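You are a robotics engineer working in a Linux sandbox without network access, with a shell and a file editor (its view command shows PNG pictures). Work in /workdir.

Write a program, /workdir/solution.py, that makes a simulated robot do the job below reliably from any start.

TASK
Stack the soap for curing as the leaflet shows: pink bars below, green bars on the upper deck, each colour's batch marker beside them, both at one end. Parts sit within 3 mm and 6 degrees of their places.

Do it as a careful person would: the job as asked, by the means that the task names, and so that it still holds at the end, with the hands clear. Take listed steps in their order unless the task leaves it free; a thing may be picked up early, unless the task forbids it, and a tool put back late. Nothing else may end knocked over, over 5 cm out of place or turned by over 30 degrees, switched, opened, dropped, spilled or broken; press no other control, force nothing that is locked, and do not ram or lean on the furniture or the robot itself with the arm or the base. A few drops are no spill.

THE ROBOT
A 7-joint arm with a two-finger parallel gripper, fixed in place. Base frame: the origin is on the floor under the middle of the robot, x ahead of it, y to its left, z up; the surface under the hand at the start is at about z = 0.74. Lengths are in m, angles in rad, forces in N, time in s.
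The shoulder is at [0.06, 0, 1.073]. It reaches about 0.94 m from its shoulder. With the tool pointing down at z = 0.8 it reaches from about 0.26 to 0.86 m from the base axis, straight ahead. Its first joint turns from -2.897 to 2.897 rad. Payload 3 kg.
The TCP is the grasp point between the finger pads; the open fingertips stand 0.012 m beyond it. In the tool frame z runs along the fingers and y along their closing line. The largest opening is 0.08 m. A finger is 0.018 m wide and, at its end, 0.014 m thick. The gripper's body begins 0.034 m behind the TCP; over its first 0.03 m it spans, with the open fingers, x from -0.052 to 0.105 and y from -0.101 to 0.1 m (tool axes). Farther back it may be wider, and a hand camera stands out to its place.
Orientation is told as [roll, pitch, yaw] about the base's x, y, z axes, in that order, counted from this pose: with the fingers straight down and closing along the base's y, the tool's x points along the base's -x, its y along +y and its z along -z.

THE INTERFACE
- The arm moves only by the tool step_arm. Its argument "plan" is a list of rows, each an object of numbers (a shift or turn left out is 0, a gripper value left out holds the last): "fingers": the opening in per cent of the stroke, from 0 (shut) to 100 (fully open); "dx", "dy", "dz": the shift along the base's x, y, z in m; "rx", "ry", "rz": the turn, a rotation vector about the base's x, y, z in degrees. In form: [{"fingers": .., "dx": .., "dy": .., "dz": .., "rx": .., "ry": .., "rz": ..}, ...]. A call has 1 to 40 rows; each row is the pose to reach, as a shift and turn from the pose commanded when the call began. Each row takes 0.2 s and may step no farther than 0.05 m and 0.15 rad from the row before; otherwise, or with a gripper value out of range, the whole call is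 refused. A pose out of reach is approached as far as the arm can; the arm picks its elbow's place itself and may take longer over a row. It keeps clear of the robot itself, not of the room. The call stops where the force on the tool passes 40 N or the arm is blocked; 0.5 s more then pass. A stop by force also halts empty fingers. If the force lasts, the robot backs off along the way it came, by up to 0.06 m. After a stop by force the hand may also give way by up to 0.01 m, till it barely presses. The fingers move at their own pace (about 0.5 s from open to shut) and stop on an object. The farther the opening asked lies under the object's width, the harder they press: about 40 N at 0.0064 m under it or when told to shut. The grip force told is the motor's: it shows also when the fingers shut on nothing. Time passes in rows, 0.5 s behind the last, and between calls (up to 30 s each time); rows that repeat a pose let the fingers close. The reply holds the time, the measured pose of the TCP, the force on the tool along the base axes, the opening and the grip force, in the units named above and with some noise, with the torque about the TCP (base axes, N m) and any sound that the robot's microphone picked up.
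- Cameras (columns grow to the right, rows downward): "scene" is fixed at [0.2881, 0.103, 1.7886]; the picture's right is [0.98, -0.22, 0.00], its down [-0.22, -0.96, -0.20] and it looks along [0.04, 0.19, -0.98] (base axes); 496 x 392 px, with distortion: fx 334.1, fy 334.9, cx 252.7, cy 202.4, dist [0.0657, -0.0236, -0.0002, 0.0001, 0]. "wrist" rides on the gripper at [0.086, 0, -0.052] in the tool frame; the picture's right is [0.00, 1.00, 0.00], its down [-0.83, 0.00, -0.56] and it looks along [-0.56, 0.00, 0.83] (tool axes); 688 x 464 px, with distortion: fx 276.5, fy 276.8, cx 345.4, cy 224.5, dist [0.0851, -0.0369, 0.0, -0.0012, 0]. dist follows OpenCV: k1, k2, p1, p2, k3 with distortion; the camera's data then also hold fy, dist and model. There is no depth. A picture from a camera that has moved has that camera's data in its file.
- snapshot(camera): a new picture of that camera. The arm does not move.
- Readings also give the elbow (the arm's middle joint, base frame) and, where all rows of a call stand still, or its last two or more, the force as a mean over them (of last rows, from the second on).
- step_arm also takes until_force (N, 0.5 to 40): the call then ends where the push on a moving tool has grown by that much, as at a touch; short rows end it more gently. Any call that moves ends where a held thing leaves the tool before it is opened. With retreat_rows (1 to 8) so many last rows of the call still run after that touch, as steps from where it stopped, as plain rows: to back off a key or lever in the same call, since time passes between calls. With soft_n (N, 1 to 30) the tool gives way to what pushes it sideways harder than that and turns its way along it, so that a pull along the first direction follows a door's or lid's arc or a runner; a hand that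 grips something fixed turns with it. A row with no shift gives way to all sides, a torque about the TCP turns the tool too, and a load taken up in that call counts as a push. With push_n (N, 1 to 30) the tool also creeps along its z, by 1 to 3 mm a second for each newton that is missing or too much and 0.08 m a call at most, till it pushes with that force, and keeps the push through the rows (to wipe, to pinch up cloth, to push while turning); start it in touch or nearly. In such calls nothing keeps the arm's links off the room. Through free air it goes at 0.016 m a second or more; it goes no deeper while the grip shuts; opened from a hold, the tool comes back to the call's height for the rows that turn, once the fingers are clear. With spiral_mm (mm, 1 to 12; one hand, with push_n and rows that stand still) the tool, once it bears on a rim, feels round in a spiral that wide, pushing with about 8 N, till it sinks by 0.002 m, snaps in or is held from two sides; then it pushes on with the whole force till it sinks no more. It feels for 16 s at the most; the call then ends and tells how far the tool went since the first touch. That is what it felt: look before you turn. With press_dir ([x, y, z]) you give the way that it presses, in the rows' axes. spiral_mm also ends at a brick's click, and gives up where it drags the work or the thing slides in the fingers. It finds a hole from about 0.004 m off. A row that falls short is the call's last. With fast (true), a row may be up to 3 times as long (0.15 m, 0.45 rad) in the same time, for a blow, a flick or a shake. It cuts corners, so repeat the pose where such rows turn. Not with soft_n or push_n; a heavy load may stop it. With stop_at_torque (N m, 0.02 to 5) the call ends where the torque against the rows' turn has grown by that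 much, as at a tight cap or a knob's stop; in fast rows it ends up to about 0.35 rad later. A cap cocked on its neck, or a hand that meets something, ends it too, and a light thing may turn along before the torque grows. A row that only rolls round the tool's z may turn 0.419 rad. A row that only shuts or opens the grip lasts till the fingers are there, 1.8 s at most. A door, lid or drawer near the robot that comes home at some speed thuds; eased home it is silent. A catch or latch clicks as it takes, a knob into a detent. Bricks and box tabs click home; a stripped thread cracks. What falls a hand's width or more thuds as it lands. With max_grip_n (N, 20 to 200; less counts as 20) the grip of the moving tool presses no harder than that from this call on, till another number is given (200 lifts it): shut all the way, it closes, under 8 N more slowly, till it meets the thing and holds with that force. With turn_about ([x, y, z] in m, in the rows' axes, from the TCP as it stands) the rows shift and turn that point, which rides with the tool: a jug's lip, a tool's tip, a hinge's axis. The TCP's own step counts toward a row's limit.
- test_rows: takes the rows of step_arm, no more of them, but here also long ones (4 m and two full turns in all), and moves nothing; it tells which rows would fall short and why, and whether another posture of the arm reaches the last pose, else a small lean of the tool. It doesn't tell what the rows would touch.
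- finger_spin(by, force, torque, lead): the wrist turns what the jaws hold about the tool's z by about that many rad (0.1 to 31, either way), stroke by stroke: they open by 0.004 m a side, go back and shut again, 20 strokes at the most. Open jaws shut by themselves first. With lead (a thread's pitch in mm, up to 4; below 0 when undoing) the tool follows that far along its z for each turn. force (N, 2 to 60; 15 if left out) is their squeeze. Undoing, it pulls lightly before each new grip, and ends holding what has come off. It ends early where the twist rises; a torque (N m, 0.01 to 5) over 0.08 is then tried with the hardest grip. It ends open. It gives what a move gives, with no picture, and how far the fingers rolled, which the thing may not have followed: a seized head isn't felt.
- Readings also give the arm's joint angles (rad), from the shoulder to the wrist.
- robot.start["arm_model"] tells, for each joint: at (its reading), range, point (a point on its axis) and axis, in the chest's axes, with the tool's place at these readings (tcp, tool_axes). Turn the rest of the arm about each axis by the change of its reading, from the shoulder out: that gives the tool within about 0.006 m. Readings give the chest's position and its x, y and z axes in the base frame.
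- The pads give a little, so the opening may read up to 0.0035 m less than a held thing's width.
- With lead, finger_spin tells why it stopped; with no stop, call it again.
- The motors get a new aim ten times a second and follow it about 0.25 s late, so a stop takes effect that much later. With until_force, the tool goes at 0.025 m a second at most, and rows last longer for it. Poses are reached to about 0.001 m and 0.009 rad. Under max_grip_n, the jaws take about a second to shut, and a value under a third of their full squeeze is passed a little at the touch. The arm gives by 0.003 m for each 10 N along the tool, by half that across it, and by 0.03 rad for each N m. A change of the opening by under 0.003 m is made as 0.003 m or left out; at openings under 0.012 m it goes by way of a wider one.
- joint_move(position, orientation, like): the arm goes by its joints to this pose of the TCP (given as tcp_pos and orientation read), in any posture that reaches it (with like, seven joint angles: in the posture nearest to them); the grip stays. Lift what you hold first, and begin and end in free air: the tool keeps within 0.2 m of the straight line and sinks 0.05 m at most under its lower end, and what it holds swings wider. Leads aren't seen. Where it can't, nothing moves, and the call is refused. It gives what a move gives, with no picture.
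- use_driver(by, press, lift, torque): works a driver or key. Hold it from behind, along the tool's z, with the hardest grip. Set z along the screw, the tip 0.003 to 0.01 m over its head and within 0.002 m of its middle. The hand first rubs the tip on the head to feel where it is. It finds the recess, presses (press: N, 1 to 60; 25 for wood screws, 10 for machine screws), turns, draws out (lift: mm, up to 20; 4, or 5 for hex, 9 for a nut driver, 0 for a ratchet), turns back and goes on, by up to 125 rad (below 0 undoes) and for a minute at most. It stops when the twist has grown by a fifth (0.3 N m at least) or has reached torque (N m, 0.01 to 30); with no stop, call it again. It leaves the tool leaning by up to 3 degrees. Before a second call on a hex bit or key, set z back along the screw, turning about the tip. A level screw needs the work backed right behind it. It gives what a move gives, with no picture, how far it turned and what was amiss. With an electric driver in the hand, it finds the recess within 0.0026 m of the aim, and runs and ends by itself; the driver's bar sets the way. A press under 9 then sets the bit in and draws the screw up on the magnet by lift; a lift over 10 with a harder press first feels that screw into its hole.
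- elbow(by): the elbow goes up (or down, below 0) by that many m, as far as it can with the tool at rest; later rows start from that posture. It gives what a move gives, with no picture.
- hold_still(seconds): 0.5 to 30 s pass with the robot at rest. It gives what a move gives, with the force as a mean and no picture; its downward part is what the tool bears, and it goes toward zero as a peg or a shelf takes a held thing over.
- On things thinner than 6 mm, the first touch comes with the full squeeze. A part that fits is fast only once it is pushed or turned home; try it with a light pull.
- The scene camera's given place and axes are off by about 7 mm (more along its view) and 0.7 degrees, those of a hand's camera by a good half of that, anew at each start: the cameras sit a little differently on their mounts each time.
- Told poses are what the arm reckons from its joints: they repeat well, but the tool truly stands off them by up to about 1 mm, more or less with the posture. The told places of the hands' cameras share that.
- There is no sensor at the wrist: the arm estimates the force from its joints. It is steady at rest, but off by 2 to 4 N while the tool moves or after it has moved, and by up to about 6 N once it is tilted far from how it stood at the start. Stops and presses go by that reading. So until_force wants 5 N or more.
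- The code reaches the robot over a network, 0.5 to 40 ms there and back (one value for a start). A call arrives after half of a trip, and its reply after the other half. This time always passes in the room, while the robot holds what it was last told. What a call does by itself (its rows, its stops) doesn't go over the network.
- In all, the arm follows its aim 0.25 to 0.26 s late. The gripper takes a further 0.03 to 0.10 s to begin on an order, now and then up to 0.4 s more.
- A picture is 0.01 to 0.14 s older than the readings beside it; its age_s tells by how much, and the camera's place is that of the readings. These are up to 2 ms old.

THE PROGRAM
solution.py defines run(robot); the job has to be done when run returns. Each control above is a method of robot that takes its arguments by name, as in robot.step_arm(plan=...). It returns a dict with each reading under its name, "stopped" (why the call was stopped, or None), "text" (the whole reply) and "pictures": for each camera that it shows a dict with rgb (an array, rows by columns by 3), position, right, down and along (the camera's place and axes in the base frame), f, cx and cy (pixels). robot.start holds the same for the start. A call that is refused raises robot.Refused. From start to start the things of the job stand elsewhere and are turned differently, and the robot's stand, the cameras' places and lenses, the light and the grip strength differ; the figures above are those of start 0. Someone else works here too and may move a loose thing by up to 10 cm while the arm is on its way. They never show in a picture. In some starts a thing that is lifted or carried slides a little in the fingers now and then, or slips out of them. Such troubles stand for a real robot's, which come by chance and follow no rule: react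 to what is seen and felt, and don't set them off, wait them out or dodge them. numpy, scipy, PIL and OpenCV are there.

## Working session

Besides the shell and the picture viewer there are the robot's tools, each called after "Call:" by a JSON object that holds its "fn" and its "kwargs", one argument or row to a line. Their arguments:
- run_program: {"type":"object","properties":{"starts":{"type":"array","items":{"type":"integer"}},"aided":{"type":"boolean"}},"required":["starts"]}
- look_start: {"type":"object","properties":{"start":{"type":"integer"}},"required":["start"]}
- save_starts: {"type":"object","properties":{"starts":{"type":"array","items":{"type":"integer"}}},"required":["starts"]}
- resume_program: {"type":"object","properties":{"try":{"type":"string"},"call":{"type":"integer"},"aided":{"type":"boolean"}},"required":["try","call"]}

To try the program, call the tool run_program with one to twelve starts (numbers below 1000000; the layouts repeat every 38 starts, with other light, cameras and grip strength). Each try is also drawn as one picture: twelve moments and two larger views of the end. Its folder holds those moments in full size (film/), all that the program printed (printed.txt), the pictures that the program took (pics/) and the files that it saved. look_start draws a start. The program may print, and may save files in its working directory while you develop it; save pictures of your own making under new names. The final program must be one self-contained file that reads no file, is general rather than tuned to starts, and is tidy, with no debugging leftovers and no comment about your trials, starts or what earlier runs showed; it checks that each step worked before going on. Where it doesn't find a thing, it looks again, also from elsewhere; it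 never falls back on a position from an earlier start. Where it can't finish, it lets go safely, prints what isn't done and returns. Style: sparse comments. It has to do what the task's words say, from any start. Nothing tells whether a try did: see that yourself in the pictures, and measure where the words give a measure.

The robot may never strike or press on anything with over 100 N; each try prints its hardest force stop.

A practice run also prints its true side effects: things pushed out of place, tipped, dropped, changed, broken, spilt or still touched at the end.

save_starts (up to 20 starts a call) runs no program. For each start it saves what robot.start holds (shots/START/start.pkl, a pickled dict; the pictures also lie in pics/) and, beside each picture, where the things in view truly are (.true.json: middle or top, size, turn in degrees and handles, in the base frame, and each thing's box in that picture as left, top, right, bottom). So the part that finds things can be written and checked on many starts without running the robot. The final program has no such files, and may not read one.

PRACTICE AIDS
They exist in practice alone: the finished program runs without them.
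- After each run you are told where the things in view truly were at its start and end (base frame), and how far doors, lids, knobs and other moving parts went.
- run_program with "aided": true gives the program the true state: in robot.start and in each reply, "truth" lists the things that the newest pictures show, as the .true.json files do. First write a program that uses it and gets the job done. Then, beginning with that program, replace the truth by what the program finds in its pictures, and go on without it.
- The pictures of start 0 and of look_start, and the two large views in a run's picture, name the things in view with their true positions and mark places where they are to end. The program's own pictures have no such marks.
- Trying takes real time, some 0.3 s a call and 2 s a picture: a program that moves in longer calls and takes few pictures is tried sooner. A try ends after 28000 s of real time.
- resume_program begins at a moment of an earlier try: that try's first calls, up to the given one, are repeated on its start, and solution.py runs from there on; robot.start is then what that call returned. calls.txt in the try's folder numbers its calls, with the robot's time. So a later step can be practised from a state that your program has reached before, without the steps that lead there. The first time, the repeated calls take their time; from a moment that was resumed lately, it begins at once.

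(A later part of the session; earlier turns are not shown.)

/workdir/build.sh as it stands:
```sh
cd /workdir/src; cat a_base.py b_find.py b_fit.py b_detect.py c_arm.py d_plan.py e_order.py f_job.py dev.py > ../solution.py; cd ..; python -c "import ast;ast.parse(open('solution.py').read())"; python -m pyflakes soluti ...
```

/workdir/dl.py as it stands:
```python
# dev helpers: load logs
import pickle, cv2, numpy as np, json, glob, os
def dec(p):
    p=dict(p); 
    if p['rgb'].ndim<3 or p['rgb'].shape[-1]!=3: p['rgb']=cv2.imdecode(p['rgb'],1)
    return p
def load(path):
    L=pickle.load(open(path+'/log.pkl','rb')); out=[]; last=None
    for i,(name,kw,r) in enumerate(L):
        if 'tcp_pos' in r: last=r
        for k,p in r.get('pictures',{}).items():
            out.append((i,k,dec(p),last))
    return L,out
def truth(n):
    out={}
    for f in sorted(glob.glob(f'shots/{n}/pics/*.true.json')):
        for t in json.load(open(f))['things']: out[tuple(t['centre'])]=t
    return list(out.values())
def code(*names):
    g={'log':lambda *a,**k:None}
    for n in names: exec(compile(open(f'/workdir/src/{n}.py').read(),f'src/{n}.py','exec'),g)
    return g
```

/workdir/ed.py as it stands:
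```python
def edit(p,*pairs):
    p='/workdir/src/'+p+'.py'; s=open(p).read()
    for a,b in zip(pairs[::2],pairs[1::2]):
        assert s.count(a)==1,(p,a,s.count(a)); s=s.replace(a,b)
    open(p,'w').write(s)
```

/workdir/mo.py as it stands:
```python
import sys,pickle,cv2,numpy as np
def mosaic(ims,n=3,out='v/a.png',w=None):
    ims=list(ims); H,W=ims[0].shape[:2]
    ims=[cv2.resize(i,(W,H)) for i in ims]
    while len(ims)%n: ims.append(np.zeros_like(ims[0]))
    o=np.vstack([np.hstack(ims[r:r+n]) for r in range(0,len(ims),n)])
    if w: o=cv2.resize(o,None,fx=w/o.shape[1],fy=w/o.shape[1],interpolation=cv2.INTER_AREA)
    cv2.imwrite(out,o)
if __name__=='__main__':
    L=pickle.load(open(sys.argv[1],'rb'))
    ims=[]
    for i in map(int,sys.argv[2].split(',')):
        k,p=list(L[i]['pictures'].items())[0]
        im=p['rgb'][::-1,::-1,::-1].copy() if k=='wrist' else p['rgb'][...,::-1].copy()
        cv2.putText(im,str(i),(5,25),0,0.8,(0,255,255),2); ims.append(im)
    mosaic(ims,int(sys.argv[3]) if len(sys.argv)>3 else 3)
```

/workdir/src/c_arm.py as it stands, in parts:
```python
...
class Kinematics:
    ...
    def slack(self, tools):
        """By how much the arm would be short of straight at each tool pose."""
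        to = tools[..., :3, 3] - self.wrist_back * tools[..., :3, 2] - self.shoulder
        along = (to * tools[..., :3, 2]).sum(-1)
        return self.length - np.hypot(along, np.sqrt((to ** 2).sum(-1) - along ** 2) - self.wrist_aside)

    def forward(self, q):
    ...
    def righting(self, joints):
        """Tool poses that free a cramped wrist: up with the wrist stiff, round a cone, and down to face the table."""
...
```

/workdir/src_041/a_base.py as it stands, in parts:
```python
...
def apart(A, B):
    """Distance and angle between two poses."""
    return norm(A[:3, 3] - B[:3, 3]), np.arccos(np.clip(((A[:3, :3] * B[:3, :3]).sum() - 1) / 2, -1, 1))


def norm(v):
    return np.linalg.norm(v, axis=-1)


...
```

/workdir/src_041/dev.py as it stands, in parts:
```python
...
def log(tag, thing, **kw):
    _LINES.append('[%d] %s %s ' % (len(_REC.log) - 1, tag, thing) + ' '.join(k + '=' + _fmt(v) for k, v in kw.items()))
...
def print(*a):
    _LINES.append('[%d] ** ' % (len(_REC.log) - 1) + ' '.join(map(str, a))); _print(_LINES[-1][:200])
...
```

```bash
cd /workdir; export OMP_NUM_THREADS=1; python - <<'E'
from ed import edit
edit('c_arm','''        for _ in range(20):
            T, points, axes = self.forward(way[-1])''','''        for _ in range(30):
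            T, points, axes = self.forward(way[-1])''','way.append(way[-1] + change)','way.append(way[-1] + change / max(1, abs(change).sum() / 0.14))')
E
cat > t63.py <<'E'
from rl import *
import pickle
Q=[o for o in pickle.load(open('/tmp/q.pkl','rb')) if o[2]=='step_arm']
L=pickle.load(open('runs/041_start389/log.pkl','rb')); K=Kinematics(L[0][2])
sel=[o for o in Q if abs(o[3][2])<1.3 and abs(np.array(o[3])[4:,None]-K.range[4:]).min()<0.5]
print(len(sel)); res=[]
for o in sel[::3]:
    W=K.righting(o[3]); d=np.array([apart(a,b) for a,b in zip(W,W[1:])]); z=np.array([T[2,3] for T in W]); k=np.argmax(z>1.08)
    res.append((d[:,0].max(),d[:,1].max(),z[k:].min(),len(W),np.degrees(np.arccos(-W[-1][2,2])),K.slack(W[-1]),norm(W[-1][:2,3]), max(norm((T-W[0])[:2,3]) for T in W[:max(k,1)])))
    if res[-1][2]<1.03 or res[-1][4]>45 or res[-1][-1]>0.03: print(o[0],o[1],np.round(o[3],2),np.round(res[-1],2))
res=np.array(res); np.set_printoptions(suppress=True); print(np.percentile(res,[0,1,50,99,100],axis=0).round(3))
E
python t63.py
```

```text
1048
020_start130 142 [ 0.97  0.98 -1.1   2.5   2.58  0.65 -1.77] [3.000e-02 1.000e-01 1.090e+00 7.500e+01 5.199e+01 3.900e-01 4.300e-01
 1.000e-02]
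020_start130 150 [ 0.96  0.93 -1.09  2.51  2.6   0.62 -1.79] [3.000e-02 1.000e-01 1.090e+00 7.600e+01 5.222e+01 3.900e-01 4.200e-01
 1.000e-02]
020_start130 240 [ 0.94  0.97 -1.08  2.42  2.6   0.58 -1.73] [3.000e-02 1.000e-01 1.080e+00 7.400e+01 4.534e+01 3.700e-01 4.500e-01
 1.000e-02]
020_start130 248 [ 0.98  1.   -1.08  2.44  2.66  0.58 -1.75] [3.000e-02 1.000e-01 1.090e+00 7.600e+01 4.704e+01 3.700e-01 4.500e-01
 1.000e-02]
023_start130 10 [ 0.38  0.23  0.18  2.89  0.34 -0.34 -0.15] [3.000e-02 8.000e-02 1.000e+00 3.400e+01 1.324e+01 5.500e-01 3.000e-01
 1.000e-02]
023_start130 61 [ 1.82  1.2  -0.85  2.78  0.71 -0.52 -2.  ] [3.0000e-02 1.1000e-01 1.0000e+00 4.5000e+01 1.3261e+02 4.8000e-01
 3.5000e-01 1.0000e-02]
024_start152 122 [ 2.08  0.37 -0.61  2.71 -0.43 -0.08  1.17] [3.000e-02 8.000e-02 1.030e+00 3.800e+01 3.194e+01 5.100e-01 2.700e-01
 1.000e-02]
024_start161 136 [ 0.9   0.01  0.41  3.01  0.44 -0.15 -0.23] [3.000e-02 9.000e-02 9.900e-01 3.700e+01 2.703e+01 5.900e-01 2.700e-01
 1.000e-02]
031_start167 232 [-0.11  0.29  0.43  2.78 -0.04 -0.13 -0.46] [3.000e-02 1.100e-01 1.020e+00 3.000e+01 2.388e+01 5.200e-01 3.200e-01
 1.000e-02]
031_start167 748 [ 1.46  0.5  -0.54  2.72 -0.58 -0.34  0.84] [3.000e-02 9.000e-02 1.020e+00 4.200e+01 2.919e+01 5.300e-01 2.900e-01
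 1.000e-02]
031_start191 1215 [ 1.08  0.45 -0.15  2.72 -0.23 -0.27  0.22] [3.000e-02 1.100e-01 1.020e+00 3.500e+01 1.125e+01 5.200e-01 3.000e-01
 1.000e-02]
032_start22 346 [ 0.76  0.3  -0.24  2.78  0.4  -0.17  0.14] [3.00e-02 1.10e-01 1.02e+00 3.70e+01 1.60e+01 5.30e-01 3.10e-01 1.00e-02]
038_start60 383 [ 0.63  0.44 -0.24  2.87 -0.28 -0.43  0.22] [3.000e-02 1.100e-01 9.900e-01 3.700e+01 1.862e+01 5.800e-01 2.800e-01
 1.000e-02]
041_start389 147 [ 0.93  0.    0.37  3.01  0.41 -0.14 -0.2 ] [3.000e-02 9.000e-02 9.900e-01 3.600e+01 2.523e+01 5.900e-01 2.700e-01
 1.000e-02]
041_start394 329 [-0.75  0.39  0.85  2.62 -1.63  0.29  1.61] [3.000e-02 1.000e-01 1.090e+00 5.500e+01 4.588e+01 4.600e-01 3.700e-01
 1.000e-02]
041_start395 265 [-0.09  0.31  0.41  2.77 -0.03 -0.15 -0.48] [3.000e-02 1.100e-01 1.020e+00 3.000e+01 2.299e+01 5.200e-01 3.200e-01
 1.000e-02]
[[  0.023   0.073   0.987  16.      4.116   0.038   0.265   0.   ]
 [  0.023   0.081   1.001  17.      5.181   0.044   0.28    0.   ]
 [  0.025   0.1     1.089  29.     10.475   0.281   0.522   0.006]
 [  0.025   0.113   1.156  77.     46.472   0.553   0.848   0.01 ]
 [  0.026   0.117   1.157  79.    132.614   0.595   0.858   0.011]]
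```

```bash
cd /workdir; sh build.sh; tail -5 solution.py; grep -n "^DROP\|^MISLEAD" solution.py
```

```text
            if other:
                self.misled += 1; print('MISLED', t, np.round(1000 * r)); return other
    for o, T in zip(group, old): o.T = T
    return move
Job.next_move = _new_next
2253:DROP = {}
2304:MISLEAD = 0
```

Call:
{"fn": "run_program", "kwargs": {
  "starts": [398,399,400,401,402,403,404,405,406,407,408,409]
}}

```text
start 398: the program ran to its end; ended at 485 s after 288 calls; force stops 0; side effects: none; picture: runs/043_start398/film.png
truly, at the start (base frame, m): rack base middle [0.567, -0.098, 0.754], turned -92.0 degrees; upper deck middle [0.365, -0.107, 0.749], turned -87.0 degrees; rack post middle [0.599, 0.132, 0.804], turned 0.0 degrees; rack post middle [0.599, 0.18, 0.804], turned 0.0 degrees; rack post middle [0.599, -0.322, 0.804], turned 0.0 degrees; rack post middle [0.599, -0.37, 0.804], turned 0.0 degrees; pink soap bar middle [0.343, 0.111, 0.773], turned 168.0 degrees; pink soap bar middle [0.348, 0.25, 0.773], turned 42.0 degrees; pink soap bar middle [0.373, -0.387, 0.773], turned -21.0 degrees; pink soap bar middle [0.513, 0.191, 0.773], turned -2.0 degrees; pink soap bar middle [0.508, -0.327, 0.773], turned -1.0 degrees; pink soap bar middle [0.498, -0.429, 0.773], turned 4.0 degrees; pink batch marker middle [0.597, 0.265, 0.765], turned 114.0 degrees; green soap bar middle [0.355, 0.168, 0.773], turned -3.0 degrees; green soap bar middle [0.358, -0.328, 0.773], turned 4.0 degrees; green soap bar middle [0.393, -0.446, 0.773], turned 0.0 degrees
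truly, at the end (base frame, m): rack base middle [0.567, -0.098, 0.754], turned -92.0 degrees; upper deck middle [0.567, -0.099, 0.872], turned -92.0 degrees; rack post middle [0.611, 0.058, 0.815], turned -67.0 degrees; rack post middle [0.531, 0.06, 0.815], turned -28.0 degrees; rack post middle [0.522, -0.254, 0.815], turned -7.0 degrees; pink soap bar middle [0.566, -0.123, 0.793], turned 179.0 degrees; pink soap bar middle [0.563, -0.215, 0.793], turned -1.0 degrees; pink soap bar middle [0.565, -0.167, 0.793], turned -2.0 degrees; pink soap bar middle [0.569, -0.03, 0.793], turned -1.0 degrees; pink soap bar middle [0.571, 0.017, 0.793], turned -2.0 degrees; pink soap bar middle [0.567, -0.075, 0.793], turned -2.0 degrees; green soap bar middle [0.566, -0.123, 0.906], turned -1.0 degrees; green soap bar middle [0.564, -0.215, 0.906], turned -2.0 degrees; green soap bar middle [0.566, -0.167, 0.906], turned -2.0 degrees; green soap bar middle [0.569, -0.03, 0.906], turned 1.0 degrees; green soap bar middle [0.567, -0.075, 0.906], turned 178.0 degrees
[288] ** The stack is complete.
289 calls, 72 pictures, 928 s, cpu 59 s

start 399: the program ran to its end; ended at 476 s after 293 calls; force stops 0; side effects: none; picture: runs/043_start399/film.png
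truly, at the start (base frame, m): rack base middle [0.476, 0.429, 0.754], turned -50.0 degrees; upper deck middle [0.358, 0.31, 0.749], turned -48.0 degrees; rack post middle [0.366, 0.623, 0.804], turned 45.0 degrees; rack post middle [0.332, 0.657, 0.804], turned 45.0 degrees; rack post middle [0.687, 0.302, 0.804], turned 45.0 degrees; rack post middle [0.721, 0.268, 0.804], turned 45.0 degrees; pink soap bar middle [0.211, 0.464, 0.773], turned 46.0 degrees; pink soap bar middle [0.086, 0.503, 0.773], turned -141.0 degrees; pink soap bar middle [0.566, 0.083, 0.773], turned 53.0 degrees; pink soap bar middle [0.252, 0.578, 0.773], turned 50.0 degrees; pink soap bar middle [0.618, 0.241, 0.773], turned 39.0 degrees; pink soap bar middle [0.72, 0.157, 0.773], turned -79.0 degrees; pink batch marker middle [0.335, 0.741, 0.765], turned -31.0 degrees; green soap bar middle [0.154, 0.482, 0.773], turned 29.0 degrees; green soap bar middle [0.522, 0.121, 0.773], turned 56.0 degrees; green soap bar middle [0.65, 0.084, 0.773], turned 38.0 degrees
truly, at the end (base frame, m): rack base middle [0.476, 0.429, 0.754], turned -50.0 degrees; upper deck middle [0.476, 0.429, 0.872], turned -50.0 degrees; rack post middle [0.406, 0.574, 0.815], turned 25.0 degrees; rack post middle [0.345, 0.523, 0.815], turned 27.0 degrees; rack post middle [0.545, 0.281, 0.815], turned 53.0 degrees; pink soap bar middle [0.401, 0.518, 0.793], turned 40.0 degrees; pink soap bar middle [0.491, 0.411, 0.793], turned -141.0 degrees; pink soap bar middle [0.519, 0.376, 0.793], turned 40.0 degrees; pink soap bar middle [0.461, 0.447, 0.793], turned 40.0 degrees; pink soap bar middle [0.432, 0.482, 0.793], turned 41.0 degrees; pink soap bar middle [0.549, 0.338, 0.793], turned -140.0 degrees; green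 soap bar middle [0.461, 0.448, 0.906], turned 40.0 degrees; green soap bar middle [0.492, 0.41, 0.906], turned 40.0 degrees; green soap bar middle [0.519, 0.376, 0.906], turned 39.0 degrees; green soap bar middle [0.401, 0.517, 0.906], turned 39.0 degrees; green soap bar middle [0.433, 0.482, 0.906], turned 42.0 degrees
[293] ** The stack is complete.
294 calls, 68 pictures, 899 s, cpu 61 s

start 400: the program ran to its end; ended at 1641 s after 799 calls; force stops 0; side effects: none; picture: runs/043_start400/film.png
truly, at the start (base frame, m): rack base middle [0.544, 0.545, 0.754], turned -44.0 degrees; upper deck middle [0.405, 0.402, 0.749], turned -45.0 degrees; rack post middle [0.401, 0.729, 0.804], turned 45.0 degrees; rack post middle [0.367, 0.763, 0.804], turned 45.0 degrees; rack post middle [0.722, 0.408, 0.804], turned 45.0 degrees; rack post middle [0.756, 0.374, 0.804], turned 45.0 degrees; pink soap bar middle [0.258, 0.544, 0.773], turned 42.0 degrees; pink soap bar middle [0.191, 0.683, 0.773], turned -112.0 degrees; pink soap bar middle [0.599, 0.196, 0.773], turned 42.0 degrees; pink soap bar middle [0.281, 0.666, 0.773], turned 40.0 degrees; pink soap bar middle [0.643, 0.332, 0.773], turned 42.0 degrees; pink soap bar middle [0.746, 0.261, 0.773], turned -152.0 degrees; pink batch marker middle [0.384, 0.824, 0.765], turned -34.0 degrees; green soap bar middle [0.207, 0.565, 0.773], turned 36.0 degrees; green soap bar middle [0.547, 0.251, 0.773], turned 36.0 degrees; green soap bar middle [0.664, 0.175, 0.773], turned 41.0 degrees
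truly, at the end (base frame, m): rack base middle [0.544, 0.545, 0.754], turned -44.0 degrees; upper deck middle [0.544, 0.545, 0.872], turned -44.0 degrees; rack post middle [0.459, 0.683, 0.815], turned 33.0 degrees; rack post middle [0.404, 0.625, 0.815], turned 89.0 degrees; rack post middle [0.629, 0.406, 0.815], turned 91.0 degrees; pink soap bar middle [0.461, 0.625, 0.793], turned 46.0 degrees; pink soap bar middle [0.562, 0.53, 0.793], turned -132.0 degrees; pink soap bar middle [0.594, 0.497, 0.793], turned 46.0 degrees; pink soap bar middle [0.495, 0.594, 0.793], turned 44.0 degrees; pink soap bar middle [0.527, 0.56, 0.793], turned 46.0 degrees; pink soap bar middle [0.627, 0.463, 0.793], turned -134.0 degrees; green soap bar middle [0.562, 0.528, 0.906], turned 46.0 degrees; green soap bar middle [0.593, 0.496, 0.906], turned 46.0 degrees; green soap bar middle [0.461, 0.624, 0.906], turned 46.0 degrees; green soap bar middle [0.528, 0.56, 0.906], turned 46.0 degrees; green soap bar middle [0.494, 0.592, 0.906], turned -134.0 degrees
[129] ** Setback: the pink marker has turned in the fingers.
[167] ** Setback: the base isn't where it was.
[170] ** STOP stopped in row 15: the held thing left the tool; the commanded pose is now the measured one
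[170] ** Setback: the pink marker slipped out.
[353] ** Setback: the base isn't where it was.
[379] ** Setback: the pink marker has turned in the fingers.
[383] ** Setback: the pink marker has turned in the fingers.
[390] ** Setback: the pink marker has turned in the fingers.
[471] ** Setback: the base isn't where it was.
[486] ** STOP stopped in row 14: the held thing left the tool; the commanded pose is now the measured one
[486] ** Setback: the pink marker slipped out.
[799] ** The stack is complete.
800 calls, 205 pictures, 3166 s, cpu 358 s

start 401: the program ran to its end; ended at 519 s after 305 calls; force stops 0; side effects: none; picture: runs/043_start401/film.png
truly, at the start (base frame, m): rack base middle [0.497, 0.378, 0.754], turned -49.0 degrees; upper deck middle [0.368, 0.241, 0.749], turned -46.0 degrees; rack post middle [0.366, 0.552, 0.804], turned 45.0 degrees; rack post middle [0.332, 0.586, 0.804], turned 45.0 degrees; rack post middle [0.687, 0.231, 0.804], turned 45.0 degrees; rack post middle [0.721, 0.197, 0.804], turned 45.0 degrees; pink soap bar middle [0.201, 0.386, 0.773], turned 42.0 degrees; pink soap bar middle [0.101, 0.448, 0.773], turned 38.0 degrees; pink soap bar middle [0.571, 0.02, 0.773], turned 27.0 degrees; pink soap bar middle [0.254, 0.523, 0.773], turned 42.0 degrees; pink soap bar middle [0.608, 0.16, 0.773], turned 34.0 degrees; pink soap bar middle [0.693, 0.084, 0.773], turned -113.0 degrees; pink batch marker middle [0.455, 0.636, 0.765], turned 124.0 degrees; green soap bar middle [0.167, 0.429, 0.773], turned 56.0 degrees; green soap bar middle [0.507, 0.071, 0.773], turned 49.0 degrees; green soap bar middle [0.63, -0.012, 0.773], turned -138.0 degrees
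truly, at the end (base frame, m): rack base middle [0.497, 0.378, 0.754], turned -49.0 degrees; upper deck middle [0.497, 0.379, 0.872], turned -49.0 degrees; rack post middle [0.425, 0.523, 0.815], turned -6.0 degrees; rack post middle [0.364, 0.471, 0.815], turned 28.0 degrees; rack post middle [0.57, 0.233, 0.815], turned 28.0 degrees; pink soap bar middle [0.482, 0.395, 0.793], turned 41.0 degrees; pink soap bar middle [0.513, 0.36, 0.793], turned 41.0 degrees; pink soap bar middle [0.573, 0.289, 0.793], turned 41.0 degrees; pink soap bar middle [0.423, 0.465, 0.793], turned -139.0 degrees; pink soap bar middle [0.541, 0.325, 0.793], turned 41.0 degrees; pink soap bar middle [0.452, 0.429, 0.793], turned -138.0 degrees; green soap bar middle [0.482, 0.397, 0.906], turned 41.0 degrees; green soap bar middle [0.513, 0.36, 0.906], turned 41.0 degrees; green soap bar middle [0.542, 0.326, 0.906], turned -139.0 degrees; green soap bar middle [0.422, 0.466, 0.906], turned 41.0 degrees; green soap bar middle [0.454, 0.43, 0.906], turned 41.0 degrees
[305] ** The stack is complete.
306 calls, 75 pictures, 1028 s, cpu 71 s

start 402: the program ran to its end; ended at 1396 s after 721 calls; force stops 0; side effects: none; picture: runs/043_start402/film.png
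truly, at the start (base frame, m): rack base middle [0.423, 0.422, 0.754], turned -45.0 degrees; upper deck middle [0.309, 0.317, 0.749], turned -47.0 degrees; rack post middle [0.295, 0.623, 0.804], turned 45.0 degrees; rack post middle [0.261, 0.657, 0.804], turned 45.0 degrees; rack post middle [0.616, 0.302, 0.804], turned 45.0 degrees; rack post middle [0.65, 0.268, 0.804], turned 45.0 degrees; pink soap bar middle [0.135, 0.451, 0.773], turned 49.0 degrees; pink soap bar middle [0.038, 0.534, 0.773], turned 52.0 degrees; pink soap bar middle [0.476, 0.099, 0.773], turned 46.0 degrees; pink soap bar middle [0.19, 0.581, 0.773], turned 30.0 degrees; pink soap bar middle [0.522, 0.213, 0.773], turned 37.0 degrees; pink soap bar middle [0.635, 0.169, 0.773], turned -138.0 degrees; pink batch marker middle [0.173, 0.675, 0.748], turned 154.0 degrees; green soap bar middle [0.067, 0.487, 0.773], turned 35.0 degrees; green soap bar middle [0.43, 0.138, 0.773], turned 45.0 degrees; green soap bar middle [0.546, 0.079, 0.773], turned 32.0 degrees
truly, at the end (base frame, m): rack base middle [0.423, 0.422, 0.754], turned -45.0 degrees; upper deck middle [0.423, 0.423, 0.872], turned -45.0 degrees; rack post middle [0.34, 0.562, 0.815], turned 34.0 degrees; rack post middle [0.283, 0.506, 0.815], turned 27.0 degrees; rack post middle [0.505, 0.283, 0.815], turned 58.0 degrees; pink soap bar middle [0.505, 0.341, 0.793], turned 45.0 degrees; pink soap bar middle [0.342, 0.504, 0.793], turned 45.0 degrees; pink soap bar middle [0.406, 0.439, 0.793], turned 45.0 degrees; pink soap bar middle [0.439, 0.405, 0.793], turned 46.0 degrees; pink soap bar middle [0.374, 0.472, 0.793], turned 46.0 degrees; pink soap bar middle [0.471, 0.373, 0.793], turned -135.0 degrees; green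 soap bar middle [0.374, 0.47, 0.906], turned 45.0 degrees; green soap bar middle [0.505, 0.341, 0.906], turned 45.0 degrees; green soap bar middle [0.44, 0.406, 0.906], turned 45.0 degrees; green soap bar middle [0.341, 0.504, 0.906], turned 45.0 degrees; green soap bar middle [0.47, 0.374, 0.906], turned 45.0 degrees
[55] ** Setback: something new is in the way.
[188] ** STOP stopped in row 20: the held thing left the tool; the commanded pose is now the measured one
[188] ** Setback: the pink marker slipped out.
[269] ** STOP stopped in row 16: the held thing left the tool; the commanded pose is now the measured one
[269] ** Setback: the pink marker slipped out.
[585] ** STOP stopped in row 13: the held thing left the tool; the commanded pose is now the measured one
[585] ** Setback: the green bar slipped out.
[721] ** The stack is complete.
722 calls, 189 pictures, 2651 s, cpu 251 s

start 403: the program ran to its end; ended at 473 s after 300 calls; force stops 0; side effects: none; picture: runs/043_start403/film.png
truly, at the start (base frame, m): rack base middle [0.532, -0.083, 0.754], turned -85.0 degrees; upper deck middle [0.371, -0.1, 0.749], turned -90.0 degrees; rack post middle [0.599, 0.132, 0.804], turned 0.0 degrees; rack post middle [0.599, 0.18, 0.804], turned 0.0 degrees; rack post middle [0.599, -0.322, 0.804], turned 0.0 degrees; rack post middle [0.599, -0.37, 0.804], turned 0.0 degrees; pink soap bar middle [0.333, 0.123, 0.773], turned -15.0 degrees; pink soap bar middle [0.35, 0.255, 0.773], turned 17.0 degrees; pink soap bar middle [0.38, -0.382, 0.773], turned 3.0 degrees; pink soap bar middle [0.5, 0.177, 0.773], turned 12.0 degrees; pink soap bar middle [0.516, -0.311, 0.773], turned -14.0 degrees; pink soap bar middle [0.47, -0.435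, 0.773], turned -13.0 degrees; pink batch marker middle [0.663, 0.236, 0.765], turned -7.0 degrees; green soap bar middle [0.364, 0.188, 0.773], turned 0.0 degrees; green soap bar middle [0.396, -0.307, 0.773], turned -1.0 degrees; green soap bar middle [0.361, -0.434, 0.773], turned -5.0 degrees
truly, at the end (base frame, m): rack base middle [0.532, -0.083, 0.754], turned -85.0 degrees; upper deck middle [0.532, -0.084, 0.872], turned -85.0 degrees; rack post middle [0.558, 0.077, 0.815], turned -31.0 degrees; rack post middle [0.478, 0.069, 0.815], turned -20.0 degrees; rack post middle [0.505, -0.243, 0.815], turned 7.0 degrees; pink soap bar middle [0.526, -0.016, 0.793], turned 5.0 degrees; pink soap bar middle [0.534, -0.108, 0.793], turned 5.0 degrees; pink soap bar middle [0.522, 0.031, 0.793], turned 5.0 degrees; pink soap bar middle [0.53, -0.061, 0.793], turned 5.0 degrees; pink soap bar middle [0.542, -0.2, 0.793], turned 5.0 degrees; pink soap bar middle [0.537, -0.153, 0.793], turned 5.0 degrees; green soap bar middle [0.53, -0.061, 0.906], turned 5.0 degrees; green soap bar middle [0.533, -0.109, 0.906], turned 5.0 degrees; green soap bar middle [0.538, -0.153, 0.906], turned 5.0 degrees; green soap bar middle [0.52, 0.03, 0.906], turned 5.0 degrees; green soap bar middle [0.527, -0.016, 0.906], turned -173.0 degrees
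[300] ** The stack is complete.
301 calls, 71 pictures, 928 s, cpu 56 s

start 404: the program ran to its end; ended at 500 s after 315 calls; force stops 0; side effects: none; picture: runs/043_start404/film.png
truly, at the start (base frame, m): rack base middle [0.455, 0.409, 0.754], turned -44.0 degrees; upper deck middle [0.352, 0.295, 0.749], turned 131.0 degrees; rack post middle [0.366, 0.623, 0.804], turned 45.0 degrees; rack post middle [0.332, 0.657, 0.804], turned 45.0 degrees; rack post middle [0.687, 0.302, 0.804], turned 45.0 degrees; rack post middle [0.721, 0.268, 0.804], turned 45.0 degrees; pink soap bar middle [0.185, 0.428, 0.773], turned 41.0 degrees; pink soap bar middle [0.091, 0.521, 0.773], turned -94.0 degrees; pink soap bar middle [0.556, 0.116, 0.773], turned 48.0 degrees; pink soap bar middle [0.235, 0.606, 0.773], turned 60.0 degrees; pink soap bar middle [0.585, 0.242, 0.773], turned 46.0 degrees; pink soap bar middle [0.679, 0.148, 0.773], turned 57.0 degrees; pink batch marker middle [0.352, 0.776, 0.765], turned -164.0 degrees; green soap bar middle [0.172, 0.5, 0.773], turned -128.0 degrees; green soap bar middle [0.517, 0.16, 0.773], turned 57.0 degrees; green soap bar middle [0.585, 0.041, 0.773], turned 93.0 degrees
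truly, at the end (base frame, m): rack base middle [0.455, 0.409, 0.754], turned -44.0 degrees; upper deck middle [0.455, 0.409, 0.872], turned 136.0 degrees; rack post middle [0.371, 0.547, 0.815], turned 3.0 degrees; rack post middle [0.314, 0.489, 0.815], turned 63.0 degrees; rack post middle [0.539, 0.27, 0.815], turned 33.0 degrees; pink soap bar middle [0.437, 0.425, 0.793], turned 46.0 degrees; pink soap bar middle [0.471, 0.391, 0.793], turned -133.0 degrees; pink soap bar middle [0.503, 0.361, 0.793], turned 46.0 degrees; pink soap bar middle [0.405, 0.457, 0.793], turned 47.0 degrees; pink soap bar middle [0.372, 0.489, 0.793], turned 46.0 degrees; pink soap bar middle [0.537, 0.328, 0.793], turned 46.0 degrees; green soap bar middle [0.407, 0.456, 0.906], turned -134.0 degrees; green soap bar middle [0.538, 0.327, 0.906], turned 45.0 degrees; green soap bar middle [0.372, 0.49, 0.906], turned 46.0 degrees; green soap bar middle [0.503, 0.36, 0.906], turned 46.0 degrees; green soap bar middle [0.439, 0.425, 0.906], turned -135.0 degrees
[315] ** The stack is complete.
316 calls, 74 pictures, 973 s, cpu 60 s

start 405: the program ran to its end; ended at 558 s after 353 calls; force stops 0; side effects: none; picture: runs/043_start405/film.png
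truly, at the start (base frame, m): rack base middle [0.435, 0.432, 0.754], turned -53.0 degrees; upper deck middle [0.264, 0.29, 0.749], turned -44.0 degrees; rack post middle [0.295, 0.623, 0.804], turned 45.0 degrees; rack post middle [0.261, 0.657, 0.804], turned 45.0 degrees; rack post middle [0.616, 0.302, 0.804], turned 45.0 degrees; rack post middle [0.65, 0.268, 0.804], turned 45.0 degrees; pink soap bar middle [0.124, 0.441, 0.773], turned 47.0 degrees; pink soap bar middle [0.013, 0.519, 0.773], turned 46.0 degrees; pink soap bar middle [0.485, 0.108, 0.773], turned 32.0 degrees; pink soap bar middle [0.172, 0.571, 0.773], turned 43.0 degrees; pink soap bar middle [0.535, 0.234, 0.773], turned 44.0 degrees; pink soap bar middle [0.604, 0.144, 0.773], turned 35.0 degrees; pink batch marker middle [0.32, 0.786, 0.765], turned -37.0 degrees; green soap bar middle [0.069, 0.472, 0.773], turned 40.0 degrees; green soap bar middle [0.418, 0.117, 0.773], turned 43.0 degrees; green soap bar middle [0.532, 0.046, 0.773], turned -110.0 degrees
truly, at the end (base frame, m): rack base middle [0.435, 0.432, 0.754], turned -53.0 degrees; upper deck middle [0.435, 0.432, 0.872], turned -53.0 degrees; rack post middle [0.372, 0.58, 0.815], turned 16.0 degrees; rack post middle [0.308, 0.532, 0.815], turned 26.0 degrees; rack post middle [0.562, 0.332, 0.815], turned 86.0 degrees; rack post middle [0.499, 0.283, 0.815], turned 57.0 degrees; pink soap bar middle [0.42, 0.45, 0.793], turned 37.0 degrees; pink soap bar middle [0.45, 0.413, 0.793], turned 38.0 degrees; pink soap bar middle [0.476, 0.378, 0.793], turned 37.0 degrees; pink soap bar middle [0.394, 0.486, 0.793], turned 39.0 degrees; pink soap bar middle [0.365, 0.524, 0.793], turned 37.0 degrees; pink soap bar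 middle [0.506, 0.34, 0.793], turned 38.0 degrees; pink batch marker middle [0.531, 0.307, 0.78], turned 38.0 degrees; green soap bar middle [0.422, 0.45, 0.906], turned 37.0 degrees; green soap bar middle [0.506, 0.339, 0.906], turned 38.0 degrees; green soap bar middle [0.476, 0.377, 0.906], turned -142.0 degrees
[73] ** STOP stopped in row 4: the held thing left the tool; the commanded pose is now the measured one
[73] ** Setback: the pink bar slipped out.
[353] ** The stack is complete.
354 calls, 92 pictures, 1038 s, cpu 74 s

start 406: the program ran to its end; ended at 462 s after 281 calls; force stops 0; side effects: none; picture: runs/043_start406/film.png
truly, at the start (base frame, m): rack base middle [0.574, -0.151, 0.754], turned -86.0 degrees; upper deck middle [0.371, -0.147, 0.749], turned -92.0 degrees; rack post middle [0.599, 0.082, 0.804], turned 0.0 degrees; rack post middle [0.599, 0.13, 0.804], turned 0.0 degrees; rack post middle [0.599, -0.372, 0.804], turned 0.0 degrees; rack post middle [0.599, -0.42, 0.804], turned 0.0 degrees; pink soap bar middle [0.33, 0.067, 0.773], turned -1.0 degrees; pink soap bar middle [0.34, 0.208, 0.773], turned -161.0 degrees; pink soap bar middle [0.372, -0.418, 0.773], turned 13.0 degrees; pink soap bar middle [0.484, 0.141, 0.773], turned -3.0 degrees; pink soap bar middle [0.499, -0.375, 0.773], turned -175.0 degrees; pink soap bar middle [0.489, -0.495, 0.773], turned -5.0 degrees; pink batch marker middle [0.734, 0.15, 0.765], turned 59.0 degrees; green soap bar middle [0.351, 0.129, 0.773], turned -20.0 degrees; green soap bar middle [0.392, -0.357, 0.773], turned -2.0 degrees; green soap bar middle [0.329, -0.496, 0.773], turned -7.0 degrees
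truly, at the end (base frame, m): rack base middle [0.574, -0.151, 0.754], turned -86.0 degrees; upper deck middle [0.574, -0.151, 0.872], turned -86.0 degrees; rack post middle [0.602, 0.008, 0.815], turned -58.0 degrees; rack post middle [0.522, 0.003, 0.815], turned 2.0 degrees; rack post middle [0.545, -0.311, 0.815], turned 2.0 degrees; pink soap bar middle [0.572, -0.128, 0.793], turned 4.0 degrees; pink soap bar middle [0.575, -0.175, 0.793], turned -177.0 degrees; pink soap bar middle [0.581, -0.267, 0.793], turned 4.0 degrees; pink soap bar middle [0.565, -0.037, 0.793], turned 4.0 degrees; pink soap bar middle [0.57, -0.083, 0.793], turned -176.0 degrees; pink soap bar middle [0.578, -0.22, 0.793], turned 4.0 degrees; green soap bar middle [0.572, -0.128, 0.906], turned 4.0 degrees; green soap bar middle [0.577, -0.175, 0.906], turned 4.0 degrees; green soap bar middle [0.579, -0.219, 0.906], turned 4.0 degrees; green soap bar middle [0.565, -0.036, 0.906], turned 4.0 degrees; green soap bar middle [0.569, -0.082, 0.906], turned 6.0 degrees
[281] ** The stack is complete.
282 calls, 68 pictures, 914 s, cpu 57 s

start 407: the program ran to its end; ended at 766 s after 444 calls; force stops 0; side effects: none; picture: runs/043_start407/film.png
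truly, at the start (base frame, m): rack base middle [0.516, 0.462, 0.754], turned -44.0 degrees; upper deck middle [0.38, 0.313, 0.749], turned -45.0 degrees; rack post middle [0.401, 0.658, 0.804], turned 45.0 degrees; rack post middle [0.367, 0.692, 0.804], turned 45.0 degrees; rack post middle [0.722, 0.337, 0.804], turned 45.0 degrees; rack post middle [0.756, 0.303, 0.804], turned 45.0 degrees; pink soap bar middle [0.234, 0.471, 0.773], turned 52.0 degrees; pink soap bar middle [0.129, 0.56, 0.773], turned -149.0 degrees; pink soap bar middle [0.572, 0.124, 0.773], turned 43.0 degrees; pink soap bar middle [0.31, 0.627, 0.773], turned 40.0 degrees; pink soap bar middle [0.631, 0.252, 0.773], turned 53.0 degrees; pink soap bar middle [0.763, 0.204, 0.773], turned 33.0 degrees; pink batch marker middle [0.316, 0.751, 0.765], turned 178.0 degrees; green soap bar middle [0.168, 0.512, 0.773], turned 43.0 degrees; green soap bar middle [0.539, 0.159, 0.773], turned 43.0 degrees; green soap bar middle [0.617, 0.071, 0.773], turned -106.0 degrees
truly, at the end (base frame, m): rack base middle [0.516, 0.462, 0.754], turned -44.0 degrees; upper deck middle [0.516, 0.462, 0.872], turned -44.0 degrees; rack post middle [0.432, 0.6, 0.815], turned 0.0 degrees; rack post middle [0.375, 0.543, 0.815], turned 31.0 degrees; rack post middle [0.6, 0.323, 0.815], turned 60.0 degrees; pink soap bar middle [0.532, 0.446, 0.793], turned 47.0 degrees; pink soap bar middle [0.468, 0.509, 0.793], turned -134.0 degrees; pink soap bar middle [0.433, 0.541, 0.793], turned 46.0 degrees; pink soap bar middle [0.5, 0.477, 0.793], turned 46.0 degrees; pink soap bar middle [0.565, 0.413, 0.793], turned 46.0 degrees; pink soap bar middle [0.599, 0.38, 0.793], turned 45.0 degrees; green soap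 bar middle [0.468, 0.51, 0.906], turned 44.0 degrees; green soap bar middle [0.534, 0.445, 0.906], turned 46.0 degrees; green soap bar middle [0.5, 0.478, 0.906], turned -135.0 degrees; green soap bar middle [0.435, 0.543, 0.906], turned 46.0 degrees; green soap bar middle [0.566, 0.414, 0.906], turned -134.0 degrees
[232] ** STOP stopped in row 5: the held thing left the tool; the commanded pose is now the measured one
[232] ** Setback: the green marker slipped out.
[273] ** STOP stopped in row 15: the held thing left the tool; the commanded pose is now the measured one
[273] ** Setback: the green bar slipped out.
[356] ** STOP stopped in row 13: the held thing left the tool; the commanded pose is now the measured one
[356] ** Setback: the green bar slipped out.
[444] ** The stack is complete.
445 calls, 123 pictures, 1449 s, cpu 108 s

start 408: the program ran to its end; ended at 564 s after 325 calls; force stops 0; side effects: none; picture: runs/043_start408/film.png
truly, at the start (base frame, m): rack base middle [0.436, 0.461, 0.754], turned -48.0 degrees; upper deck middle [0.335, 0.335, 0.749], turned -50.0 degrees; rack post middle [0.33, 0.658, 0.804], turned 45.0 degrees; rack post middle [0.296, 0.692, 0.804], turned 45.0 degrees; rack post middle [0.651, 0.337, 0.804], turned 45.0 degrees; rack post middle [0.685, 0.303, 0.804], turned 45.0 degrees; pink soap bar middle [0.167, 0.495, 0.773], turned 48.0 degrees; pink soap bar middle [0.07, 0.563, 0.773], turned 41.0 degrees; pink soap bar middle [0.52, 0.12, 0.773], turned 45.0 degrees; pink soap bar middle [0.229, 0.616, 0.773], turned 42.0 degrees; pink soap bar middle [0.58, 0.264, 0.773], turned 45.0 degrees; pink soap bar middle [0.635, 0.174, 0.773], turned 40.0 degrees; pink batch marker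 middle [0.359, 0.797, 0.765], turned -159.0 degrees; green soap bar middle [0.135, 0.534, 0.773], turned 43.0 degrees; green soap bar middle [0.474, 0.16, 0.773], turned 50.0 degrees; green soap bar middle [0.573, 0.086, 0.773], turned 42.0 degrees
truly, at the end (base frame, m): rack base middle [0.436, 0.461, 0.754], turned -48.0 degrees; upper deck middle [0.435, 0.462, 0.872], turned -48.0 degrees; rack post middle [0.361, 0.605, 0.815], turned 50.0 degrees; rack post middle [0.301, 0.551, 0.815], turned 26.0 degrees; rack post middle [0.51, 0.317, 0.815], turned 70.0 degrees; pink soap bar middle [0.359, 0.548, 0.793], turned 42.0 degrees; pink soap bar middle [0.513, 0.374, 0.793], turned 42.0 degrees; pink soap bar middle [0.451, 0.444, 0.793], turned 44.0 degrees; pink soap bar middle [0.419, 0.478, 0.793], turned 42.0 degrees; pink soap bar middle [0.389, 0.512, 0.793], turned 43.0 degrees; pink soap bar middle [0.481, 0.409, 0.793], turned 42.0 degrees; pink batch marker middle [0.54, 0.343, 0.78], turned 42.0 degrees; green soap bar middle [0.39, 0.513, 0.906], turned 43.0 degrees; green soap bar middle [0.452, 0.443, 0.906], turned 42.0 degrees; green soap bar middle [0.481, 0.41, 0.906], turned 42.0 degrees; green soap bar middle [0.358, 0.547, 0.906], turned 42.0 degrees
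[117] ** Setback: the hand met something on its way down to the pink marker.
[325] ** The stack is complete.
326 calls, 84 pictures, 1043 s, cpu 91 s

start 409: the program ran to its end; ended at 571 s after 331 calls; force stops 0; side effects: none; picture: runs/043_start409/film.png
truly, at the start (base frame, m): rack base middle [0.725, -0.106, 0.754], turned -87.0 degrees; upper deck middle [0.576, -0.108, 0.749], turned -88.0 degrees; rack post middle [0.799, 0.132, 0.804], turned 0.0 degrees; rack post middle [0.799, 0.18, 0.804], turned 0.0 degrees; rack post middle [0.799, -0.322, 0.804], turned 0.0 degrees; rack post middle [0.799, -0.37, 0.804], turned 0.0 degrees; pink soap bar middle [0.567, 0.119, 0.773], turned 9.0 degrees; pink soap bar middle [0.521, 0.238, 0.773], turned -161.0 degrees; pink soap bar middle [0.531, -0.368, 0.773], turned -1.0 degrees; pink soap bar middle [0.704, 0.181, 0.773], turned -15.0 degrees; pink soap bar middle [0.7, -0.316, 0.773], turned 0.0 degrees; pink soap bar middle [0.711, -0.442, 0.773], turned -21.0 degrees; pink batch marker middle [0.908, 0.247, 0.765], turned 52.0 degrees; green soap bar middle [0.561, 0.173, 0.773], turned -3.0 degrees; green soap bar middle [0.548, -0.321, 0.773], turned -4.0 degrees; green soap bar middle [0.576, -0.439, 0.773], turned 14.0 degrees
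truly, at the end (base frame, m): rack base middle [0.725, -0.106, 0.754], turned -87.0 degrees; upper deck middle [0.726, -0.106, 0.872], turned -87.0 degrees; rack post middle [0.758, 0.053, 0.815], turned -58.0 degrees; rack post middle [0.677, 0.049, 0.815], turned 0.0 degrees; rack post middle [0.694, -0.265, 0.815], turned -5.0 degrees; pink soap bar middle [0.728, -0.175, 0.793], turned 3.0 degrees; pink soap bar middle [0.727, -0.131, 0.793], turned -177.0 degrees; pink soap bar middle [0.72, 0.009, 0.793], turned 3.0 degrees; pink soap bar middle [0.722, -0.038, 0.793], turned 3.0 degrees; pink soap bar middle [0.725, -0.083, 0.793], turned 3.0 degrees; pink soap bar middle [0.731, -0.221, 0.793], turned 3.0 degrees; green soap bar middle [0.723, -0.037, 0.906], turned 5.0 degrees; green soap bar middle [0.731, -0.221, 0.906], turned 3.0 degrees; green soap bar middle [0.729, -0.173, 0.906], turned 3.0 degrees; green soap bar middle [0.719, 0.009, 0.906], turned 3.0 degrees; green soap bar middle [0.725, -0.083, 0.906], turned 3.0 degrees
[331] ** The stack is complete.
332 calls, 83 pictures, 1051 s, cpu 83 s
```

```bash
cd /workdir; export OMP_NUM_THREADS=1; cp -r src src_043; cat ends.py; python ends.py 043; grep -v "stock\|offer\|travel" runs/043_start400/log.txt | awk -F'[][]' '$2<=560' | grep -v "bar " | cut -c1-150 | head -90
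```

```text
# the last wrist pictures of tries
import sys,glob,cv2,numpy as np
from mo import mosaic
ims=[]
for d in sorted(glob.glob(f'runs/{sys.argv[1]}_start*'),key=lambda d:int(d.split('start')[1])):
    f=sorted(glob.glob(d+'/pics/*wrist.png'))[-2]; im=cv2.imread(f)[::-1,::-1][60:,60:-60].copy(); im=cv2.resize(im,(480,340),interpolation=cv2.INTER_AREA); cv2.putText(im,d.split('start')[1],(5,25),0,0.8,(0,255,255),2); ims.append(im)
mosaic(ims,4)
[28] locate base kept=0.72 best=0.71 moved=0.3mm/0.1°
[41] locate base kept=0.66 best=0.67 moved=0.5mm/0.1°
[53] locate base kept=0.66 best=0.70 moved=0.4mm/0.1°
[65] locate base kept=0.49 best=0.60 moved=0.5mm/0.1°
[77] locate base kept=0.73 best=0.74 moved=0.1mm/0.0°
[89] locate base kept=0.78 best=0.79 moved=0.2mm/0.1°
[94] MOVE post cost=0.48 to=deck
[97] locate post kept=0.85 best=0.85 moved=0.2mm/3.4°
[99] grip post width=17.50 off=(-0.4 -0.3 -0.1) r=(0.0 0.3 0.1) lean=15.00 at=(0.0 0.0 95.0)
[102] load post first=0.58 sup=0.58 gain=0.00 d=(-0.0 -0.0 0.0) r=(0.0 0.0 -0.0) n=668
[102] locate deck kept=0.71 best=0.76 moved=0.8mm/0.1°
[104] down post off=(-4.7 -0.3 -17.3) r=(-0.2 -0.2 0.0) touched=True short=-0.10 f=(-3.3 -1.6 1.9)
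[107] put post sup=0.71 d=(0.4 -1.2 0.0) r=(0.0 0.0 1.2)
[107] MOVE post cost=0.46 to=deck
[109] locate post kept=0.66 best=0.86 moved=0.8mm/2.0°
[111] grip post width=17.50 off=(-0.4 -0.3 0.0) r=(0.1 0.0 0.3) lean=15.00 at=(0.0 0.0 95.0)
[115] load post first=0.47 sup=0.83 gain=367.70 d=(-0.0 0.1 26.3) r=(-0.1 -0.0 -0.0) n=668
[115] locate deck kept=0.62 best=0.68 moved=0.8mm/0.1°
[117] down post off=(-4.7 -0.1 -17.5) r=(-0.1 -0.0 -0.1) touched=True short=0.52 f=(-1.5 -0.8 2.2)
[120] put post sup=0.87 d=(-0.4 -0.6 0.0) r=(0.0 0.0 5.2)
[120] MOVE pink marker cost=4.43 to=deck
[122] locate pink marker kept=0.47 best=0.54 moved=1.5mm/7.5°
[124] grip pink marker width=43.60 off=(-0.1 0.0 0.3) r=(-0.1 -0.1 0.0) lean=30.00 at=(-8.0 0.0 34.0)
[129] load pink marker first=0.78 sup=0.85 gain=7.17 d=(-0.5 0.1 -0.9) r=(-0.5 12.2 3.7) n=368
[129] locate deck kept=0.60 best=0.63 moved=1.1mm/0.4°
[129] ** Setback: the pink marker has turned in the fingers.
[129] MOVE pink marker cost=3.82 to=table
[131] right None q=(1.8 0.8 -0.5 1.6 2.8 -0.6 -1.7)
[135] righted None q=(2.1 0.1 -0.9 1.9 0.0 1.0 1.1)
[140] down pink marker off=(-15.9 0.0 -27.5) r=(-0.1 -0.1 0.2) touched=True short=-0.82 f=(-2.3 -2.5 1.9)
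[155] examined pink marker n=4 at=(150.4 611.5 765.5) z=(0.0 0.0 1.0)
[155] MOVE pink marker cost=2.19 to=('marker', 'pink')
[160] locate pink marker kept=0.69 best=0.72 moved=0.4mm/2.5°
[162] grip pink marker width=43.60 off=(0.1 0.1 -0.3) r=(-0.0 -0.1 0.0) lean=0.00 at=(-8.0 0.0 46.0)
[167] load pink marker first=0.96 sup=0.96 gain=0.00 d=(-0.0 0.0 -0.0) r=(-0.0 -0.0 1.4) n=128
[167] locate base kept=0.18 best=0.29 moved=2.0mm/0.9°
[167] ** Setback: the base isn't where it was.
[170] ** STOP stopped in row 15: the held thing left the tool; the commanded pose is now the measured one
[170] SOUND thud
[170] ** Setback: the pink marker slipped out.
[199] examined pink marker n=4 at=(410.3 563.1 756.7) z=(-0.8 -0.5 0.3)
[205] pushed pink marker way=(26.0 -79.9 0.0) at=(435.4 486.6 756.7)
[216] examined pink marker n=4 at=(408.8 555.0 747.6) z=(1.0 -0.0 -0.1)
[243] MOVE post cost=0.01 to=deck
[245] locate post kept=0.44 best=0.73 moved=0.6mm/0.3°
[247] grip post width=17.50 off=(-0.1 0.0 -0.0) r=(-0.1 -0.3 -0.0) lean=0.00 at=(0.0 0.0 95.0)
[250] load post first=0.69 sup=0.70 gain=0.67 d=(-0.0 -0.0 0.0) r=(0.0 -0.0 -0.0) n=128
[250] locate deck kept=0.66 best=0.65 moved=0.2mm/0.0°
[252] down post off=(-0.3 -0.3 -17.8) r=(-0.1 0.0 -0.0) touched=True short=0.00 f=(-1.6 -0.7 3.1)
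[255] put post sup=0.86 d=(1.2 0.5 0.0) r=(0.0 0.0 -0.5)
[260] pushed pink marker way=(-68.8 79.3 0.0) at=(341.4 631.7 747.6)
[270] examined pink marker n=4 at=(353.1 635.1 747.5) z=(1.0 0.0 -0.1)
[298] MOVE pink marker cost=2.78 to=table
[303] locate pink marker kept=0.78 best=0.81 moved=0.6mm/0.4°
[305] grip pink marker width=43.40 off=(-0.5 -0.4 -0.5) r=(0.2 0.1 0.1) lean=0.47 at=(9.0 0.0 40.0)
[308] load pink marker first=0.76 sup=0.81 gain=22.08 d=(-0.0 -0.0 -0.0) r=(-0.0 -0.0 -0.0) n=368
[310] down pink marker off=(0.3 0.3 -4.8) r=(-0.0 0.1 0.1) touched=False short=-1.47 f=(-2.3 -2.0 6.1)
[324] examined pink marker n=4 at=(259.6 637.9 747.6) z=(1.0 0.0 -0.1)
[324] MOVE pink marker cost=15.09 to=base
[327] locate pink marker kept=0.90 best=0.93 moved=0.5mm/0.0°
[329] grip pink marker width=43.40 off=(0.3 -0.2 -0.5) r=(0.1 -0.0 0.0) lean=25.53 at=(9.0 0.0 27.0)
[335] load pink marker first=0.77 sup=0.80 gain=21.39 d=(-0.0 0.0 2.5) r=(-0.0 0.0 0.0) n=128
[335] locate base kept=0.81 best=0.83 moved=0.1mm/0.0°
[337] down pink marker off=(17.0 0.3 -5.6) r=(-0.1 0.0 0.1) touched=True short=-2.82 f=(-4.4 -3.3 2.3)
[338] load pink marker first=0.82 sup=0.84 gain=7.67 d=(-0.0 0.0 0.0) r=(0.0 0.0 0.0) n=128
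[341] put pink marker sup=0.77 d=(-0.1 0.7 0.0) r=(0.0 0.0 0.5)
[341] MOVE pink marker cost=2.13 to=('marker', 'pink')
[346] locate pink marker kept=0.73 best=0.72 moved=0.7mm/0.9°
[348] grip pink marker width=43.40 off=(0.1 -0.2 -0.4) r=(0.2 0.1 0.0) lean=0.00 at=(0.0 0.0 46.0)
[353] load pink marker first=0.88 sup=0.88 gain=0.00 d=(-0.0 -0.0 -0.0) r=(-0.0 -0.0 0.0) n=128
[353] locate base kept=0.23 best=0.23 moved=2.3mm/1.1°
[353] ** Setback: the base isn't where it was.
[371] MOVE pink marker cost=2.04 to=('marker', 'pink')
[375] load pink marker first=0.05 sup=0.85 gain=306.74 d=(-0.0 -0.0 7.9) r=(0.0 -0.0 0.0) n=128
[375] locate base kept=0.16 best=0.27 moved=2.5mm/1.1°
[377] down pink marker off=(-0.2 0.3 -17.8) r=(-0.0 -0.1 -0.0) touched=True short=13.94 f=(-1.5 -2.3 2.5)
[378] load pink marker first=-0.27 sup=0.67 gain=293.56 d=(-0.5 -0.3 8.0) r=(0.8 -42.8 0.6) n=668
[379] ** Setback: the pink marker has turned in the fingers.
[379] MOVE pink marker cost=2.58 to=deck
[383] load pink marker first=0.14 sup=0.82 gain=250.65 d=(4.8 -0.2 10.1) r=(0.1 -1.7 -0.3) n=368
[383] locate deck kept=0.71 best=0.74 moved=0.7mm/0.0°
[383] ** Setback: the pink marker has turned in the fingers.
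[383] MOVE pink marker cost=1.08 to=('marker', 'pink')
[386] load pink marker first=-0.05 sup=0.88 gain=360.66 d=(-0.0 -0.0 8.3) r=(0.0 0.0 0.0) n=128
[386] locate base kept=0.20 best=0.56 moved=3.0mm/1.4°
[388] down pink marker off=(0.1 -0.2 -18.1) r=(-0.0 0.1 0.1) touched=True short=14.00 f=(-1.7 -1.8 1.8)
[389] load pink marker first=-0.24 sup=0.72 gain=306.35 d=(0.8 0.1 7.3) r=(0.3 -39.5 -0.3) n=668
[390] ** Setback: the pink marker has turned in the fingers.
[396] down pink marker off=(20.6 -0.2 -24.8) r=(-0.3 -0.1 -0.2) touched=False short=-10.63 f=(0.6 -1.1 3.4)
[408] examined pink marker n=4 at=(226.0 604.5 748.3) z=(-1.0 0.0 -0.1)
```

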